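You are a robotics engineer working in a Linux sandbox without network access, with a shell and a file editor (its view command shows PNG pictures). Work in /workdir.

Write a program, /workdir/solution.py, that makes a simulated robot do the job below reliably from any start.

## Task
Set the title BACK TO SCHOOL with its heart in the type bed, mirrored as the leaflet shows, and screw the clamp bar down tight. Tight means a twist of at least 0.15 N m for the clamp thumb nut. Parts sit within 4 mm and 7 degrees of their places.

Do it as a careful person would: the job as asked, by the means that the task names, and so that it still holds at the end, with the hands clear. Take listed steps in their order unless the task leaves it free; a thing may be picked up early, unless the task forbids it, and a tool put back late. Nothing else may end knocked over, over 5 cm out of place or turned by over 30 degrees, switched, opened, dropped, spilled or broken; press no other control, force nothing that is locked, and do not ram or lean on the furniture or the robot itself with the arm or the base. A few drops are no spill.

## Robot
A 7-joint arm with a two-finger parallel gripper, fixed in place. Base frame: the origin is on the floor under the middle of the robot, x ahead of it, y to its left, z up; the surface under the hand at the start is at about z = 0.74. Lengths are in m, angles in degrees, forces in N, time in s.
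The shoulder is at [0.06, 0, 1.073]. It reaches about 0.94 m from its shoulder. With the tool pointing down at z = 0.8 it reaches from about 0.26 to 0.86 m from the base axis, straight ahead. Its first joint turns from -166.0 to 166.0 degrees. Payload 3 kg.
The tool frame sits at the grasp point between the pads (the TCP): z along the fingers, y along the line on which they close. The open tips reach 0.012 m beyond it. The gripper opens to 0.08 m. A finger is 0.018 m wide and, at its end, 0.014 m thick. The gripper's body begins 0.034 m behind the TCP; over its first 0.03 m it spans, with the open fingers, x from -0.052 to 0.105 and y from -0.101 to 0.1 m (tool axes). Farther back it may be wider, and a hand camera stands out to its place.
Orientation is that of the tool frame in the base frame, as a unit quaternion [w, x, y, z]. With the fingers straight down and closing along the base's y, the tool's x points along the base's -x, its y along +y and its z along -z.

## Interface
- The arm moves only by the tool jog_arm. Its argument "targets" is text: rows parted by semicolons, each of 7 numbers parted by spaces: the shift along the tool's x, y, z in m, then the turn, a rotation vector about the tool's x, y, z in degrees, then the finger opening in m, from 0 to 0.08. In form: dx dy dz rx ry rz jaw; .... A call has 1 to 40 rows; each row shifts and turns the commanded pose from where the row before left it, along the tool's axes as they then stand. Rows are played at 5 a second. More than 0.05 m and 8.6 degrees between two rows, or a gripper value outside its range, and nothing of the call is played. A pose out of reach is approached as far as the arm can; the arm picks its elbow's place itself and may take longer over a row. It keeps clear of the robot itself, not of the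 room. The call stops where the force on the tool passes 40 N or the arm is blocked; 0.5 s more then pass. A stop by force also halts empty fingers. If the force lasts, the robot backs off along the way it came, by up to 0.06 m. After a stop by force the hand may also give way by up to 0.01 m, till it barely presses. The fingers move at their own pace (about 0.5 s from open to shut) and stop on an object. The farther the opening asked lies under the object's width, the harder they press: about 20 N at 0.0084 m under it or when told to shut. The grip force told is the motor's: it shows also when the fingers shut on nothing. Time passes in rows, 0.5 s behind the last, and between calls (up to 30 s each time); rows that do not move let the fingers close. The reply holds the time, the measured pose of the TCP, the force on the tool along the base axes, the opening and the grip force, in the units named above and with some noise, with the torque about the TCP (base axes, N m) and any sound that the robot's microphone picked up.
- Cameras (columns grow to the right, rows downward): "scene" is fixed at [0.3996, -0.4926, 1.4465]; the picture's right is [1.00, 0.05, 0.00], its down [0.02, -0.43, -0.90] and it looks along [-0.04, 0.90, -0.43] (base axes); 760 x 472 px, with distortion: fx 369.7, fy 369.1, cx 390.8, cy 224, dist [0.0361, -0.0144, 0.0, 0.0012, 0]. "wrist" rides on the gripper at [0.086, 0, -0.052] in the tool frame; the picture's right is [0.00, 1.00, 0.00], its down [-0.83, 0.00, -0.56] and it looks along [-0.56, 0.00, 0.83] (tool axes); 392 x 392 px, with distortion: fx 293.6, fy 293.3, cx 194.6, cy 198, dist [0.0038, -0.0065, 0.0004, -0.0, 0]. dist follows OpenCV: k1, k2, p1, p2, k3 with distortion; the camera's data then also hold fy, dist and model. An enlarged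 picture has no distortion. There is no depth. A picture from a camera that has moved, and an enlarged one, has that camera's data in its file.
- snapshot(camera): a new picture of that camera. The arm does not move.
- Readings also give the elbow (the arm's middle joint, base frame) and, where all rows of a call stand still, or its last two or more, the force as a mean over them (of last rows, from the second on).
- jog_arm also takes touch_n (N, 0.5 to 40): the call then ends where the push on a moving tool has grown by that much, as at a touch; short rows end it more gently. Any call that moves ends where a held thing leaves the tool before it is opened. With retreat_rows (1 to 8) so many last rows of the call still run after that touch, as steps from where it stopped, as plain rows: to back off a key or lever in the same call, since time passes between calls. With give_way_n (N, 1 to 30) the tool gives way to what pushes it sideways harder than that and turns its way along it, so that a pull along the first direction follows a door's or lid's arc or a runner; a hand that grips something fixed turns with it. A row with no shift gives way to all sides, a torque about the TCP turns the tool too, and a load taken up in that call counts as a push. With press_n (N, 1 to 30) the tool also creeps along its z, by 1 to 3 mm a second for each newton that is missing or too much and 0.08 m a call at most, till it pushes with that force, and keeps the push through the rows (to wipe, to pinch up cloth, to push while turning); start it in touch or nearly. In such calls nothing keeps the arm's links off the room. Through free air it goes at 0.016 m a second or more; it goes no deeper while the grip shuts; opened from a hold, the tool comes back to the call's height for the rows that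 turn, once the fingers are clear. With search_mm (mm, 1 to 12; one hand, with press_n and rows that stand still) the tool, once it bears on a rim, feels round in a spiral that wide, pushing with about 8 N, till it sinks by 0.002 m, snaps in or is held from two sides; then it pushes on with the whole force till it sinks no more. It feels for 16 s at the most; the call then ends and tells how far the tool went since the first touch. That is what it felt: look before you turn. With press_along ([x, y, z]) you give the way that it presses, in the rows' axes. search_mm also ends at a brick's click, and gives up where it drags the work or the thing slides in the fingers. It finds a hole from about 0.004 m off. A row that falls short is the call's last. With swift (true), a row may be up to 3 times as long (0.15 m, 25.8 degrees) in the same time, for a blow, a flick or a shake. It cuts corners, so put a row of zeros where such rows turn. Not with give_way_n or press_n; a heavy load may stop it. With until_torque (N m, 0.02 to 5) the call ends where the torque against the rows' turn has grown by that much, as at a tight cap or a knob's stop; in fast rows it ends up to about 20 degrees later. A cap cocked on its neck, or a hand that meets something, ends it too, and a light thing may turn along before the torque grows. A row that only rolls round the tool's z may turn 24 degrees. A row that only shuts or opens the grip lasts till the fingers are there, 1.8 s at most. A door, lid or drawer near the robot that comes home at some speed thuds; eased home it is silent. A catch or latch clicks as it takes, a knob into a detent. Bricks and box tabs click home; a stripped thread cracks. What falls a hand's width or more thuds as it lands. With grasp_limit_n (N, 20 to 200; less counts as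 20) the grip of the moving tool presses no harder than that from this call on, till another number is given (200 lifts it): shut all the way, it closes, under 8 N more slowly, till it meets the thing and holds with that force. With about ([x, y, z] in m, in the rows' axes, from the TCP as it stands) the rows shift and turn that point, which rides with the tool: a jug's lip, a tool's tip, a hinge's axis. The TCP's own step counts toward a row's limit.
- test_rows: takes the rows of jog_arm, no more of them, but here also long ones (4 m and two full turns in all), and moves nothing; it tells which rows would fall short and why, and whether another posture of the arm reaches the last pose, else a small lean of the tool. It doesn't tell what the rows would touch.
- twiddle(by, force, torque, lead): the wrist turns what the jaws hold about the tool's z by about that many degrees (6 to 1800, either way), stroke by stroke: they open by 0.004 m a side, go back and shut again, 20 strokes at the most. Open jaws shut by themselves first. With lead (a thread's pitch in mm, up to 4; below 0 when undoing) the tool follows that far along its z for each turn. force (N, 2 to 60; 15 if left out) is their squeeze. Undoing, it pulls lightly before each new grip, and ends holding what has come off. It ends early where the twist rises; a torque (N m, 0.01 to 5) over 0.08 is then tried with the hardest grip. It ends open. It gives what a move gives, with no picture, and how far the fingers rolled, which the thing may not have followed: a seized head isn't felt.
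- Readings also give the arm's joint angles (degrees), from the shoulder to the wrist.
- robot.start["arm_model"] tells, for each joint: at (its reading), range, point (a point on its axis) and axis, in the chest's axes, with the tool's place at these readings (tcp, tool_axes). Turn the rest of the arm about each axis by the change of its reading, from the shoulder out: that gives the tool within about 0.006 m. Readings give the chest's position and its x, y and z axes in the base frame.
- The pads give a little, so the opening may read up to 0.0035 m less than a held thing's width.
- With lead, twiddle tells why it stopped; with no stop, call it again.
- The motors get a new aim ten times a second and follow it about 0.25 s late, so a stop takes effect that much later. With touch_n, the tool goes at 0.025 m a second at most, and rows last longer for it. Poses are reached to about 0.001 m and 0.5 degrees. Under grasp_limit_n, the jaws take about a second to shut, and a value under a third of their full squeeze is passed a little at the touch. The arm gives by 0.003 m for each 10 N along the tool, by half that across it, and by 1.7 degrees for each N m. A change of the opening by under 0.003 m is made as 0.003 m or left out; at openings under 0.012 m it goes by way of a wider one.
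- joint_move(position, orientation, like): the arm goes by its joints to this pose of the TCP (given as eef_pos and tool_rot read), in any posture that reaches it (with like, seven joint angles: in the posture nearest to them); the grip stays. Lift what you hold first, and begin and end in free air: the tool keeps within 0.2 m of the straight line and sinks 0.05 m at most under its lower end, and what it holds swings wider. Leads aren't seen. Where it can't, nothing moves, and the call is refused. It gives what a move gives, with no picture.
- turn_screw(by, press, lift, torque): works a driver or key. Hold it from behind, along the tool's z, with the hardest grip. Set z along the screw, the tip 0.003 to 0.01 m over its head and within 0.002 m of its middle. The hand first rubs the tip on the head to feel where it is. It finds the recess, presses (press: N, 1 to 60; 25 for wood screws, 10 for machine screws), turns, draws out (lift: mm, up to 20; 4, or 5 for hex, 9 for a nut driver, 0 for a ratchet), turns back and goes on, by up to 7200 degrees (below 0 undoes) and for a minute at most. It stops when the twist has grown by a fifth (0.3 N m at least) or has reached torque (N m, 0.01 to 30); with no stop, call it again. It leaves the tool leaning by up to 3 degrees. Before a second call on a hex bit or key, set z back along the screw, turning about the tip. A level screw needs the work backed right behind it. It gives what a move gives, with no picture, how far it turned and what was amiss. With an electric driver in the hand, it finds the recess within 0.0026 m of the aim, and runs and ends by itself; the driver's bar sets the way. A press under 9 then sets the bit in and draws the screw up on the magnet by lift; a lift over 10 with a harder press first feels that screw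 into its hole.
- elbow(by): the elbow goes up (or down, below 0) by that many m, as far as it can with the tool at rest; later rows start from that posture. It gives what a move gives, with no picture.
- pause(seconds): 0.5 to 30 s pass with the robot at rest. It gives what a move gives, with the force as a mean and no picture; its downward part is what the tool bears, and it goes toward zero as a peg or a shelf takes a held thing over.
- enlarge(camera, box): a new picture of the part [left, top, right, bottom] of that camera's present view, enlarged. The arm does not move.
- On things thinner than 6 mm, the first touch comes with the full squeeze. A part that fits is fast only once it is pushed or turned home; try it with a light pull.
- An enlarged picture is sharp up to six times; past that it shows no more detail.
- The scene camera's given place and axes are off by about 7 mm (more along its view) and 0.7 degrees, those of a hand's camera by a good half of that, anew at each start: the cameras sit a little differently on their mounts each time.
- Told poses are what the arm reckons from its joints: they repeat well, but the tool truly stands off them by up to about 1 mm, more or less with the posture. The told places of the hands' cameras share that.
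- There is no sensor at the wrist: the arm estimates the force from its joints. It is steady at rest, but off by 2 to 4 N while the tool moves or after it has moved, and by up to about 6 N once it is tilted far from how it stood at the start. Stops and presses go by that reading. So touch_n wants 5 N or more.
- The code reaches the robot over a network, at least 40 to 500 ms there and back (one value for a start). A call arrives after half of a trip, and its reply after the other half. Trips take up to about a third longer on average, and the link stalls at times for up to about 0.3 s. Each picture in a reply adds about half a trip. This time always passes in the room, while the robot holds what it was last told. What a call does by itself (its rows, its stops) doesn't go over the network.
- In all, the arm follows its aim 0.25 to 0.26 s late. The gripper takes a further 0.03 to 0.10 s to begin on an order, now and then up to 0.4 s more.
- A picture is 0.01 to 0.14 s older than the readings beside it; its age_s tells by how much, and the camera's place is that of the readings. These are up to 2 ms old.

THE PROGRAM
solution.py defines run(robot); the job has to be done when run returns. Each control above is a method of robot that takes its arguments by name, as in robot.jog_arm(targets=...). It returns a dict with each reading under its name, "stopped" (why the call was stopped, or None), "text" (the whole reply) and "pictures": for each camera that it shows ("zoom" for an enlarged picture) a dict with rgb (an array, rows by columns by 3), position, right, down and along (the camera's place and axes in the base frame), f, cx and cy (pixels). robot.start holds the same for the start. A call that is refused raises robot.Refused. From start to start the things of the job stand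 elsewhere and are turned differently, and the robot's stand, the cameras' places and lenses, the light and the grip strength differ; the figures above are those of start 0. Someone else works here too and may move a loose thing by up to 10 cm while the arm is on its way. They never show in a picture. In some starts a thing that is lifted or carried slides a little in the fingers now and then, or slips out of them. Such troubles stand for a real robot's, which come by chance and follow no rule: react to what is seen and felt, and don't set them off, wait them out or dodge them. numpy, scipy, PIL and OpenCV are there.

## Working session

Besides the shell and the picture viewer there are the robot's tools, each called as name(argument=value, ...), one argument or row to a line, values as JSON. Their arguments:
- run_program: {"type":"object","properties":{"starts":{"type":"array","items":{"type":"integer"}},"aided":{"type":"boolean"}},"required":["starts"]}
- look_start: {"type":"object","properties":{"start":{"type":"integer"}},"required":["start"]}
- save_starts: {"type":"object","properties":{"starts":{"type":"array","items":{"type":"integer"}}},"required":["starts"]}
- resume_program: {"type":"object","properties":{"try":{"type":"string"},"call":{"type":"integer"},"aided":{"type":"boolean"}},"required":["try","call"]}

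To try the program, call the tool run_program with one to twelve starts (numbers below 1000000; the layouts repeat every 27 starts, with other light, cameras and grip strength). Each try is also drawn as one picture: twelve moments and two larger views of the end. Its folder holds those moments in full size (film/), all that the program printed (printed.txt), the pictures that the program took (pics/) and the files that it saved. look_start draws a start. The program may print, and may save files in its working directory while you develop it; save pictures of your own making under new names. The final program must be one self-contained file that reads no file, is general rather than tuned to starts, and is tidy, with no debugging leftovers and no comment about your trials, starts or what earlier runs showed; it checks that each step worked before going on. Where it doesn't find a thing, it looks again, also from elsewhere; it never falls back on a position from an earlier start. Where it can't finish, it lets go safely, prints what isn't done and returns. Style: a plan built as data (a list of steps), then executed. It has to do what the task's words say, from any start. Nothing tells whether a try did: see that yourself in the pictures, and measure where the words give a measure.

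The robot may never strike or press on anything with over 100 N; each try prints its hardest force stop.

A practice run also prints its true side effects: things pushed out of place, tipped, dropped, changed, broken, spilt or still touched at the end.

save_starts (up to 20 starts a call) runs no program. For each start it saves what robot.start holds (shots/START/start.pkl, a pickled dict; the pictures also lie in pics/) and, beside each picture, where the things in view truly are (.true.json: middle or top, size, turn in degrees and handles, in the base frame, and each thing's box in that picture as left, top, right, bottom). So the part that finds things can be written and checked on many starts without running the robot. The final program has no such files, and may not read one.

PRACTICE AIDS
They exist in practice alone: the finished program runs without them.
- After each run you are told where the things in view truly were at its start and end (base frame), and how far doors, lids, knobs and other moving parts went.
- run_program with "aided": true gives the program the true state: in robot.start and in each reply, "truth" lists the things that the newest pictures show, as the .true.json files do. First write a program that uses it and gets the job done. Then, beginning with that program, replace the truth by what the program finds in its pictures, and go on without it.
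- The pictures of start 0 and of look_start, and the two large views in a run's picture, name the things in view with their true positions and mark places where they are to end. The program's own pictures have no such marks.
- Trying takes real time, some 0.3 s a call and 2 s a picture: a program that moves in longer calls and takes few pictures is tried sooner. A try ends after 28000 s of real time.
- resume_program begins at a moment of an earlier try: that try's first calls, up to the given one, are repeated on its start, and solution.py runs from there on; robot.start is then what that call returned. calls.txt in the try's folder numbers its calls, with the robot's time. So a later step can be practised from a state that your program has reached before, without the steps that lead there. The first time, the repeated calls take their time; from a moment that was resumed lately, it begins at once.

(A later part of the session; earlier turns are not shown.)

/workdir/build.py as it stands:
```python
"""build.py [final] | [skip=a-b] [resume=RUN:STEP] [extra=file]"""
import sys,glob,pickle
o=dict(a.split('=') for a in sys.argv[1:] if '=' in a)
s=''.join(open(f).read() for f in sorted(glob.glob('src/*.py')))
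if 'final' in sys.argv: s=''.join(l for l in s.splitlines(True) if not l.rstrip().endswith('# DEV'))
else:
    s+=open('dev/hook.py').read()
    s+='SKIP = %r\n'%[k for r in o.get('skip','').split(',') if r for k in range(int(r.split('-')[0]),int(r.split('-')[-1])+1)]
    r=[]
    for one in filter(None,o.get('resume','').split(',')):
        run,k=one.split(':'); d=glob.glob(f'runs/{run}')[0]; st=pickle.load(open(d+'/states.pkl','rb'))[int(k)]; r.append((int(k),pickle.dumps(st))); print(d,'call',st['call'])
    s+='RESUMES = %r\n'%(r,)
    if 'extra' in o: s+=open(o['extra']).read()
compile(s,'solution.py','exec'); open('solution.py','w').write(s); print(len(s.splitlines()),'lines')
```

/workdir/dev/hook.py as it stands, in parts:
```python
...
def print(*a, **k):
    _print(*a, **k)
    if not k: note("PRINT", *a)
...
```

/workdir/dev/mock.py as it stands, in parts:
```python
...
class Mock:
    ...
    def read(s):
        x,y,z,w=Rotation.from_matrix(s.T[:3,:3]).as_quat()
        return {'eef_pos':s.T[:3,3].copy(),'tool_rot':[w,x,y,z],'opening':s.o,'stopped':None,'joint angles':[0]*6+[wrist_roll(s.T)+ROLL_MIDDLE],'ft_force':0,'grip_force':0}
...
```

```bash
cd /workdir && cat src/40_shapes.py src/45_finding.py
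```

```text
# --------------------------------------------------------------------------------------
# Shapes: the solid boxes of each thing, and the edges that an eye sees of it
# --------------------------------------------------------------------------------------


class Pinch:
    """Two opposite faces of a box (mm) that the pads may take, and a box whose faces they must keep off."""

    def __init__(self, axis, box, keep_off=None):
        self.axis = np.eye(3)[axis]
        self.centre, self.width = np.mean(box, axis=0) * MM, np.ptp(box, axis=0)[axis] * MM
        self.faces = self._faces(axis, *box)
        self.keep_off = np.vstack(self._faces(axis, *keep_off)) if keep_off else np.zeros((0, 3))

    @staticmethod
    def _faces(axis, low, high):
        steps = [np.arange(a + 0.5, b, 1.0) for a, b in zip(low, high)]
        return MM * np.array([list(itertools.product(*steps[:axis], [at], *steps[axis + 1:]))
                              for at in (low[axis], high[axis])])


class Shape:
    name = "thing"
    twins = (np.eye(4),)  # turns that leave it looking the same
    # By how much the pads may be out of square with its faces (roll, skew) and still take it.
    misfits = tuple(itertools.product((0, -6, 6, -12, 12, -17, 17, -20, 20), (0, -12, 12, -22, 22, -27, 27)))

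    def __init__(self, boxes):
        self.boxes = np.array(boxes, float) * MM
        self.corners = np.vstack([box_corners(*box) for box in self.boxes])
        self.middle = (self.corners.min(0) + self.corners.max(0)) / 2

    @staticmethod
    def box_lines(boxes, eye, bevel=BEVEL):
        return [ends - bevel * MM * (a + b) for box in boxes for ends, a, b in box_edges(*box)
                if max(unit(eye - ends[0]) @ a, unit(eye - ends[0]) @ b) > 0.05]

    @staticmethod
    def unhidden(samples, boxes, eye, skin=2 * BEVEL * MM):
        points, tangents = samples
        hidden = np.any([behind_box(points, eye, low + skin, high - skin) for low, high in boxes], axis=0)
        return points[~hidden], tangents[~hidden]

    def grooves(self, _eye):
        return along_lines([], MM)

    def borders(self, _eye):
        return along_lines([], MM)

    def up(self, _pose):
        """Which of its axes is to point up when it is set down from this pose."""
        return Z

    def at(self, pose, margin=0.0):
        return [(pose, low - margin, high + margin) for low, high in self.boxes]

    def resting(self, rotation, point):
        """The pose in which it stands, turned so, with its middle over a point of the floor."""
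        middle, lowest = rotation @ self.middle, (self.corners @ rotation[2]).min()
        return pose_of(point - [middle[0], middle[1], lowest], rotation)


def cylinder_sides(centre, radius, low, high, eye):
    aside = radius * unit(np.cross(Z, eye - centre))
    return [(centre + side * aside + low * Z, centre + side * aside + high * Z) for side in (-1, 1)]


class Block(Shape):
    def __init__(self, name):
        self.name = name
        self.loops = [np.array([[*map(int, pair.split(",")), 0] for pair in loop.split()]) * 0.1 * MM
                      for loop in GLYPHS[name].split("|")]
        inked = np.ptp(self.loops[0][:, 0]) / 2 / MM
        half = inked + SIDE_BEARING
        self.width = 2 * half * MM
        foot = (-half, -FOOT_HALF, 0), (half, FOOT_HALF, FOOT_TOP)
        body = (-half, -BODY_HALF, FOOT_TOP), (half, BODY_HALF, BODY_TOP)
        super().__init__([foot, body, ((-inked, -10, BODY_TOP), (inked, 10, GLYPH_TOP))])
        self.pinches = [Pinch(1, body, keep_off=foot), Pinch(0, ((-half, -BODY_HALF, 2), body[1]))]
        if name == "O":
            self.twins = (np.eye(4), HALF_TURN)
        self.ink = cv2.fillPoly(np.zeros((301, 301), np.uint8), [self._cells(loop) for loop in self.loops], 1)
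        lines = [line for loop in self.loops for line in zip(loop, np.roll(loop, -1, axis=0))]
        self.rim, tangents = along_lines(lines, 0.8 * MM, 0.2 * MM)
        normals = np.cross(tangents, Z)
        self.outward = np.where(self._inked(self.rim + 0.3 * MM * normals)[:, None], -normals, normals)

    @staticmethod
    def _cells(points):
        return np.clip(np.round(points[:, :2] / (0.1 * MM)) + 150, 0, 300).astype(np.int32)

    def _inked(self, points):
        cells = self._cells(points)
        return self.ink[cells[:, 1], cells[:, 0]] > 0

    def borders(self, eye):
        """Where red meets wood: at the foot of the walls that face the eye, else at their top."""
        way = eye - self.rim - BODY_TOP * MM * Z
        slope = way / np.maximum(way[:, 2:], 1e-4)
        facing = ((slope * self.outward).sum(1) > 0)[:, None]
        seen = unit(way)[:, 2] > 0.1
        for rise in (0.7, 1.4, 2.0):
            seen &= ~self._inked(self.rim + MM * (0.4 * self.outward + np.where(facing, rise, -rise) * slope))
        points = self.rim + np.where(facing, BODY_TOP, GLYPH_TOP) * MM * Z
        return points[seen], np.cross(Z, self.outward[seen])

    def edges(self, eye):
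        return self.unhidden(along_lines(self.box_lines(self.boxes[:2], eye), 1.2 * MM, MM), self.boxes, eye)


class Bed(Shape):
    name = "bed"

    def __init__(self):
        x, y = BED_HALF
        studs = [((at - STUD_RADIUS, -STUD_RADIUS, BED_TOP), (at + STUD_RADIUS, STUD_RADIUS, STUD_TOP))
                 for at in (-STUD_X, STUD_X)]
        super().__init__([((-x, -y, 0), (x, y, BED_TOP))] + studs)
        self.seams, self.rims = [], []
        for (middle, half), side in itertools.product(POCKETS.values(), (-1, 1)):
            wall, end = middle + side * POCKET_HALF, side * half
            self.seams += [MM * np.array([(k * half, wall, BED_TOP), (k * x, wall, BED_TOP)]) for k in (-1, 1)]
            self.rims += [(MM * np.array([(k * half, wall, BED_TOP) for k in (-1, 1)]), -side * Y, 3 * MM),
                          (MM * np.array([(end, middle + k * POCKET_HALF, BED_TOP) for k in (-1, 1)]), -side * X, MM)]

    def _pocket_walls(self, eye, thin):
        """A pocket's wall shows as a dark line when seen edge on or from behind, else as a step at its rim."""
        for ends, inward, spacing in self.rims:
            way = eye - ends.mean(0)
            depth = (BED_TOP - POCKET_FLOOR) * MM * (way @ inward > 0)
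            if thin == (depth * (way @ inward) < 1.2 * MM * way[2]):
                yield along_lines([ends - BEVEL * MM * (inward + Z) - thin * 0.4 * depth * Z], spacing, 2 * MM)

    def grooves(self, eye):
        seams = along_lines(self.seams - BEVEL * MM * Z, 2 * MM, 2 * MM)
        return self.unhidden(joined(seams, *self._pocket_walls(eye, True)), self.boxes[1:], eye)

    def edges(self, eye):
        samples = [along_lines(self.box_lines(self.boxes[:1], eye), 3 * MM, 2 * MM), *self._pocket_walls(eye, False)]
        for foot in np.outer((-STUD_X, STUD_X), MM * X):
            sides = cylinder_sides(foot, STUD_RADIUS * MM, BED_TOP * MM, STUD_TOP * MM, eye)
            samples += [along_lines(sides, 1.5 * MM, MM),
                        along_circle(foot + STUD_TOP * MM * Z, STUD_TIP * MM, 16)]
        return joined(*samples)


class Bar(Shape):
    name = "bar"
    twins = (np.eye(4), HALF_TURN)
    misfits = tuple(itertools.product(range(-9, 10, 3), (0, -8, 8)))

    def __init__(self):
        x, y = BAR_HALF
        super().__init__([((-x, -y, 0), (x, y, TAB_TOP)), ((-BACK_HALF, -y, 0), (BACK_HALF, y, BAR_TOP))])
        self.pinches = [Pinch(axis, ((at - 12, -y, 0), (at + 12, y, BAR_TOP))) for axis in (1, 2) for at in (0, 20)]

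    def up(self, pose):
        return max((Z, Y, -Y, -Z), key=lambda axis: pose[2, :3] @ axis)

    def on_each_face(self, pose):
        """The four poses in which it may lie along the same line, as high as in this one."""
        level, foot = turn(Z, heading(pose[:3, 0])), apply(pose, self.middle) - self.middle[2] * Z
        level = swing(level[:, 0], pose[:3, 0]) @ level
        return [pose_of(foot, level) @ self.resting(turn(X, roll), 0 * Z) for roll in range(0, 360, 90)]

    def edges(self, eye):
        """The long edges of its back are sampled thinly, since they tell nothing of where it lies lengthwise."""
        points, tangents = along_lines(self.box_lines(self.boxes[:1], eye, 0), 2 * MM, 2 * MM)
        on_tab = np.abs(points[:, 0]) > BACK_HALF * MM
        back = self.box_lines(self.boxes[1:], eye, BACK_BEVEL)
        sides = along_lines([(a, b) for a, b in back if b[0] > a[0]], 6 * MM, MM)
        steps = along_lines([(a, b) for a, b in back if b[0] == a[0] and b[2] > TAB_TOP * MM], 1.5 * MM, MM)
        holes = [along_circle(np.array([at, 0, z]) * MM, HOLE_RADIUS * MM, 24)
                 for at in (-STUD_X, STUD_X) for z in (0, TAB_TOP)]
        samples = joined((points[on_tab], tangents[on_tab]), sides, steps, *holes)
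        return self.unhidden(samples, self.boxes, eye, (BACK_BEVEL + 0.05) * MM)


class Nut(Shape):
    name = "nut"
    twins = tuple(pose_of(rotation=turn(Z, yaw)) for yaw in range(0, 360, 15))
    misfits = ((0, 0),)

    def __init__(self):
        super().__init__([((-NUT_RADIUS, -NUT_RADIUS, 0), (NUT_RADIUS, NUT_RADIUS, NUT_TOP))])
        self.corners = np.vstack([along_circle(z * MM * Z, NUT_RADIUS * MM, 16)[0] for z in (0, NUT_TOP)])
        self.pinches = [Pinch(1, ((-6, -NUT_RADIUS, 0), (6, NUT_RADIUS, NUT_TOP)))]

    def edges(self, eye):
        top = NUT_TOP * MM * Z
        points, tangents = along_circle(NUT_COLLAR * MM * Z, (NUT_RADIUS - 0.15) * MM, 48)
        near = (unit(points) * unit(eye - points)).sum(1) > 0.15
        sides = cylinder_sides(np.zeros(3), NUT_RADIUS * MM, NUT_COLLAR * MM, (NUT_TOP - 1) * MM, eye)
        return joined(along_circle(top, NUT_FACE * MM, 48), along_circle(top, NUT_BORE * MM, 32),
                      (points[near], tangents[near]), along_lines(sides, MM, 0.5 * MM))


class Mat(Shape):
    def __init__(self):
        x, y = MAT_HALF
        super().__init__([((-x, -y, 0), (x, y, MAT_TOP))])

    def edges(self, _eye):
        return along_lines([ends for ends, a, b in box_edges(*self.boxes[0]) if (a + b)[2] > 0], 8 * MM, 5 * MM)


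class Fingers(Shape):
    def __init__(self, opening):
        super().__init__(np.divide(finger_boxes(opening), MM))
        self.lines = [(np.multiply(line, MM) + opening / 2 * Y) * [1, side, 1]
                      for line in FINGER_LINES for side in (-1, 1)]

    def edges(self, _eye):
        return along_lines(self.lines, 0.7 * MM, 1.3 * MM)


def finger_boxes(opening):
    return [np.sort((np.multiply(box, MM) + opening / 2 * Y) * [1, side, 1], axis=0)
            for box in FINGER_BOXES for side in (-1, 1)]


BLOCKS = {name: Block(name) for name in GLYPHS}
BED, BAR, NUT, MAT = Bed(), Bar(), Nut(), Mat()
HAND = Shape(HAND_BOXES)
HAND_COMING = Shape(HAND_BOXES - np.outer((APPROACH / MM, 0), Z))  # what it sweeps on its way in
REST = Shape([((-4.5, -9.5, 0), (4.5, 9.5, 8.5))])  # one of the wooden rests of the bar, square to the mat
LUMP = Shape([((-17, -17, 0), (17, 17, 26))])  # anything that has not been recognised


# --------------------------------------------------------------------------------------
# Recognising things in pictures
# --------------------------------------------------------------------------------------


@dataclass(eq=False)
class Thing:
    shape: Shape
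    pose: np.ndarray
    match: float = 1.0  # how well the picture bore it out, 0 to 1
    legible: bool = True  # false for a block whose letter faces away
    placed: bool = False
    snags: tuple = ()  # the tool rotations in which the fingers have failed to take it where it lies

    @property
    def middle(self):
        return apply(self.pose, self.shape.middle)

    @property
    def corners(self):
        return apply(self.pose, self.shape.corners)

    @property
    def boxes(self):
        return self.shape.at(self.pose)


def find_mat(view):
    """The cutting mat's rough pose, with y pointing away from the robot."""
    teal = cv2.morphologyEx(view.teal.astype(np.uint8), cv2.MORPH_CLOSE, np.ones((3, 3)))
    patches = [view.onto_plane(blob, (TABLE + MAT_TOP * MM) * Z)[:, :2].astype(np.float32)
               for blob in blobs(teal, 50)]
    points = np.zeros((0, 2), np.float32)
    for patch in patches:
        more = np.vstack([points, patch])
        if (np.sort(cv2.minAreaRect(more)[1]) < np.sort(MAT_HALF) * 2 * MM + 0.05).all():
            points = more
    if len(points) < 500:
        return None
    centre, (width, height), angle = cv2.minAreaRect(points)
    outward = heading(centre) - 90
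    return pose_of([*centre, TABLE], turn(Z, outward + wrap(angle + 90 * (width < height) - outward, 180)))


class Patch:
    """The red and the wooden pixels around a point, for comparing with a block's silhouette."""

    def __init__(self, view, point, cells):
        self.view, self.cells = view, cells
        self.step = 0.056 * view.scale(point) / cells
        self.origin = view.project(point) - self.step * cells / 2
        pixels = self.origin + self.step * np.dstack(np.meshgrid(*[np.arange(cells)] * 2))
        self.red, self.whole, hidden = (sample(mask.astype(np.float32), pixels) > 0.5
                                        for mask in (view.red, view.red | view.wood, view.outline(view.screens)))
        self.shown = ~hidden & ((pixels >= 0) & (pixels < view.size)).all(2)
        self.whole = self._middle_part(self.whole & self.shown)
        self.red &= self.whole
        self.red_weight = min(0.7, 12 * self.red.mean() + 0.05)

    def _middle_part(self, mask):
        brush = np.ones((self.cells // 30 | 1,) * 2, np.uint8)
        solid = cv2.morphologyEx(mask.astype(np.uint8), cv2.MORPH_CLOSE, brush)
        count, labels = cv2.connectedComponents(cv2.morphologyEx(solid, cv2.MORPH_OPEN, brush))
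        inner = labels[self.cells // 3:-self.cells // 3, self.cells // 3:-self.cells // 3]
        return (labels == 1 + np.bincount(inner.ravel(), minlength=count + 1)[1:].argmax()) & self.shown

    def _fixed(self, pose, points):
        return np.round((self.view.project(apply(pose, points)) - self.origin) / self.step * 16).astype(np.int32)

    def paint(self, block, pose):
        canvas = np.zeros((self.cells, self.cells), np.uint8)
        layers = [([cv2.convexHull(self._fixed(pose, block.corners[k:k + 8]))], 1) for k in (0, 8)]
        foot, top = ([self._fixed(pose, loop + z * MM * Z) for loop in block.loops] for z in (BODY_TOP, GLYPH_TOP))
        layers += [([a + (b - a) * k // 4 for a, b in zip(foot, top)], 2) for k in range(5)]
        for outlines, colour in layers if facing(self.view, pose) > 0 else layers[::-1]:
            cv2.fillPoly(canvas, outlines, colour, shift=4)
        return (canvas == 2) & self.shown, (canvas > 0) & self.shown

    def centred(self, block, pose):
        """The pose shifted, at its height, until the silhouette lies on what is seen."""
        layer = 0 if facing(self.view, pose) > 0.3 else 1
        moments = [cv2.moments(masks[layer].view(np.uint8), True)
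                   for masks in ((self.red, self.whole), self.paint(block, pose))]
        if not (moments[0]["m00"] and moments[1]["m00"]):
            return pose
        seen, painted = (np.array([m["m10"], m["m01"]]) / m["m00"] for m in moments)
        middle = apply(pose, block.middle)
        moved = self.view.onto_plane(self.view.project(middle) + self.step * (seen - painted), middle)
        return shifted(pose, moved - middle)

    def likeness(self, block, pose):
        slack = 0.004 * self.cells**2
        red, whole = ((np.count_nonzero(a & b) + slack) / (np.count_nonzero(a | b) + slack)
                      for a, b in zip(self.paint(block, pose), (self.red, self.whole)))
        return self.red_weight * red + (1 - self.red_weight) * whole


def facing(view, pose):
    """The cosine of the angle under which a view sees a block's letter."""
    return unit(view.eye - apply(pose, GLYPH_TOP * MM * Z)) @ pose[:3, 2]


def standing(ups, step):
    return [turn(Z, yaw) @ (swing(up, Z) if np.any(up[:2]) else turn(X, 90 - 90 * up[2]))
            for up in np.array(ups, float) for yaw in range(0, 360, step)]


UPRIGHT = standing([Z], 8)
TIPPED = standing([turn(Z, way) @ turn(X, 20) @ Z for way in range(0, 360, 45)], 12)
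TOPPLED = standing([up for up in itertools.product((-1, 0, 1), repeat=3) if 0 < np.count_nonzero(up) < 3], 12)
GOOD_MATCH, FAIR_MATCH = 0.78, 0.62
ROUGH_FIT, FINE_FIT = (4, 2.5, 1.5, 1), (0.7, 0.5, 0.4, 0.3, 0.3)


def fit_block(view, block, guess, spreads=(1.5, 0.9, 0.5, 0.3, 0.2)):
    pose, support = fit_edges([view], block, guess, (6, 6, 6, 8, 8, 8), spreads)
    likeness = Patch(view, apply(pose, block.middle), 224).likeness(block, pose)
    return Thing(block, pose, (likeness + support) / 2, bool(facing(view, pose) > 0.4))


def polish(view, thing):
    """Fits a block again from poses rocked about its letter, for as long as that does better."""
    top = pose_of(GLYPH_TOP * MM * Z)
    rocks = [top @ pose_of(rotation=turn(turn(Z, way) @ X, 7)) @ inv(top) for way in range(0, 360, 60)]
    while True:
        best = max((fit_block(view, thing.shape, thing.pose @ rock, (0.6, 0.4, 0.3, 0.2)) for rock in rocks),
                   key=lambda fit: fit.match)
        if best.match < thing.match + 0.005:
            return thing
        thing = best


def reread(view, thing):
    """Tries every letter, both ways up, in a block's place."""
    fits = [fit_block(view, block, thing.pose @ way, (0.4, 0.2, 0.12))
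            for block in BLOCKS.values() for way in (np.eye(4), HALF_TURN)]
    return max(fits, key=lambda fit: fit.match)


def recognise_block(view, ground, blocks):
    """The block, out of these, that best explains what stands over a point of the floor."""
    patch, best = Patch(view, ground + 0.013 * Z, 84), None
    for rotations in (UPRIGHT, TIPPED, TOPPLED):
        guesses = [(block, patch.centred(block, block.resting(rotation, ground)))
                   for block in blocks for rotation in rotations]
        guesses.sort(key=lambda guess: -patch.likeness(*guess))
        fits = sorted((fit_block(view, *guess) for guess in guesses[:16]), key=lambda fit: -fit.match)
        best = max([polish(view, fit) for fit in fits[:2]] + [best] * bool(best), key=lambda fit: fit.match)
        if best.match > GOOD_MATCH and best.legible:
            break
    return best


def recognise_nut(view, ground):
    rotations = [np.eye(3)] + [turn(Z, yaw) @ turn(X, tilt) for tilt in (20, 90) for yaw in range(0, 360, 30)]
    fits = [fit_nut(view, NUT.resting(rotation, ground)) for rotation in rotations]
    return max(fits, key=lambda fit: fit.match + 0.05 * fit.pose[2, 2] ** 20)


def fit_nut(view, guess):
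    pose, support = fit_edges([view], NUT, guess, (6, 6, 6, 5, 5, 0.1), (2.5, 1.5, 0.9, 0.5, 0.3, 0.2))
    ring = apply(pose, along_circle(NUT_TOP * MM * Z, 0.85 * NUT_FACE * MM, 36)[0])
    ring = ring[view.shows(ring)]
    brass = sample((view.brass | view.glare).astype(np.float32), view.project(ring)[None]).mean() if len(ring) else 0
    return Thing(NUT, pose, 0.7 * support + 0.3 * brass)


def steel_places(views, shape, mat, skip):
    """Rough poses where the views show a dark, cold patch of this shape's size, likeliest first."""
    cell = 0.004
    x, y = np.meshgrid(*(np.arange(low, high, cell) for low, high in zip(*WORK_AREA)))
    points = apply(mat, np.dstack([x, y, np.full_like(x, 0.017)]))
    votes, seen = np.zeros(x.shape), np.zeros(x.shape)
    for view in views:
        steel = (view.warmth < np.where(view.teal, -0.14, 0.04)) & ~(view.red | view.glare | view.outline(skip))
        shown = view.shows(points.reshape(-1, 3)).reshape(x.shape)
        votes += shown * (2 * sample(steel.astype(np.float32), view.project(points)) - 1)
        seen += shown
    steel = (votes / np.maximum(seen, 1)).astype(np.float32)
    offsets = np.dstack(np.meshgrid(*[np.arange(-38, 39) * cell] * 2))
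    yaws, scores = np.arange(0, 180, 2), []
    for yaw in yaws:
        outside = box_distance(offsets @ turn(Z, yaw)[:2, :2], *shape.boxes[0, :, :2])
        core, rim = outside == 0, (outside > cell) & (outside < 3.5 * cell)
        scores.append(cv2.filter2D(steel, -1, core / core.sum() - rim / rim.sum(), borderType=cv2.BORDER_CONSTANT))
    score, yaw = np.max(scores, axis=0), yaws[np.argmax(scores, axis=0)]
    for _ in range(3):
        at = np.unravel_index(score.argmax(), score.shape)
        if score[at] > 0.7:
            yield pose_of([*points[at][:2], TABLE + MAT_TOP * MM], mat[:3, :3] @ turn(Z, yaw[at]))
        score[np.hypot(x - x[at], y - y[at]) < 0.03] = 0


def fit_steel(views, shape, guess, spreads):
    """Fits the bar, or slides the bed as it lies, starting from several places across and along it."""
    guesses = [guess @ pose_of(spreads[0] * MM * np.array([x, y, 0])) for x in (-1, 0, 1) for y in (-1, 0, 1)]
    doubt = (6, 6, 4, 0.01, 3, 3) if shape is BAR else (6, 6, 0.01, 0.001, 0.001, 3)
    pose, support = best_fit(views, shape, guesses, doubt, spreads)
    spine = apply(pose, np.linspace(*shape.boxes[0], 20))
    in_view = np.any([view.frames(spine) for view in views], axis=0).mean()
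    return Thing(shape, pose, support * (in_view > 0.6))
```

```bash
cd /workdir
python3 build.py final && grep -n -e "note(" -e DEV -e dev_ -e "md(" -e truth -e pickle -e "open(" solution.py; awk 'length>120{print FILENAME": "FNR}' solution.py
cat > dev/unused.py <<'E'
import ast,re,collections,builtins
s=open('solution.py').read(); t=ast.parse(s)
cnt=collections.Counter(re.findall(r'[A-Za-z_]\w*',s))
for n in ast.walk(t):
    if isinstance(n,(ast.FunctionDef,ast.ClassDef)) and cnt[n.name]<2: print('unused def',n.name)
    if isinstance(n,ast.Name) and isinstance(n.ctx,ast.Store) and cnt[n.id]<2: print('unused name',n.id,n.lineno)
    if isinstance(n,ast.Attribute) and isinstance(n.ctx,ast.Store) and cnt[n.attr]<2: print('unused attr',n.attr,n.lineno)
    if isinstance(n,ast.alias) and cnt[n.asname or n.name]<2: print('unused import',n.name)
    if isinstance(n,ast.FunctionDef):
        st={x.id for x in ast.walk(n) if isinstance(x,ast.Name) and isinstance(x.ctx,ast.Store)}|{a.arg for a in n.args.args}
        ld={x.id for x in ast.walk(n) if isinstance(x,ast.Name) and isinstance(x.ctx,ast.Load)}
        u=[v for v in st-ld if not v.startswith('_') and v!='self']
        if u: print('unused local',n.name,u)
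defined={n.name for n in ast.walk(t) if isinstance(n,(ast.FunctionDef,ast.ClassDef,ast.ExceptHandler))}|{n.id for n in ast.walk(t) if isinstance(n,ast.Name) and isinstance(n.ctx,ast.Store)}|{n.arg for n in ast.walk(t) if isinstance(n,ast.arg)}|{n.asname or n.name for n in ast.walk(t) if isinstance(n,ast.alias)}|set(dir(builtins))
print('undefined',{n.id for n in ast.walk(t) if isinstance(n,ast.Name)}-defined)
E
python3 dev/unused.py; tail -32 solution.py
```

```text
2072 lines
undefined set()
]
RECOVER = Step("empty the hand", Typesetter.recover)
STAND_CLEAR = Step("take the hand away", Typesetter.stand_clear)
TRIES = 6


def attempt(job, step):
    try:
        step.action(job, *step.arguments)
        return True
    except (Setback, job.robot.Refused, ValueError, IndexError, cv2.error) as trouble:
        print(f"{step.title}: {trouble}")
        return False


def achieve(job, step):
    for _ in range(TRIES):
        if attempt(job, step):
            return True
        attempt(job, RECOVER)
    return False


def run(robot):
    job = Typesetter(robot)
    for number, step in enumerate(PLAN):
        if not achieve(job, step):
            print("Not done:", "; ".join(left.title for left in PLAN[number:]))
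            break
    else:
        print("The title is set and clamped.")
    attempt(job, STAND_CLEAR)
```

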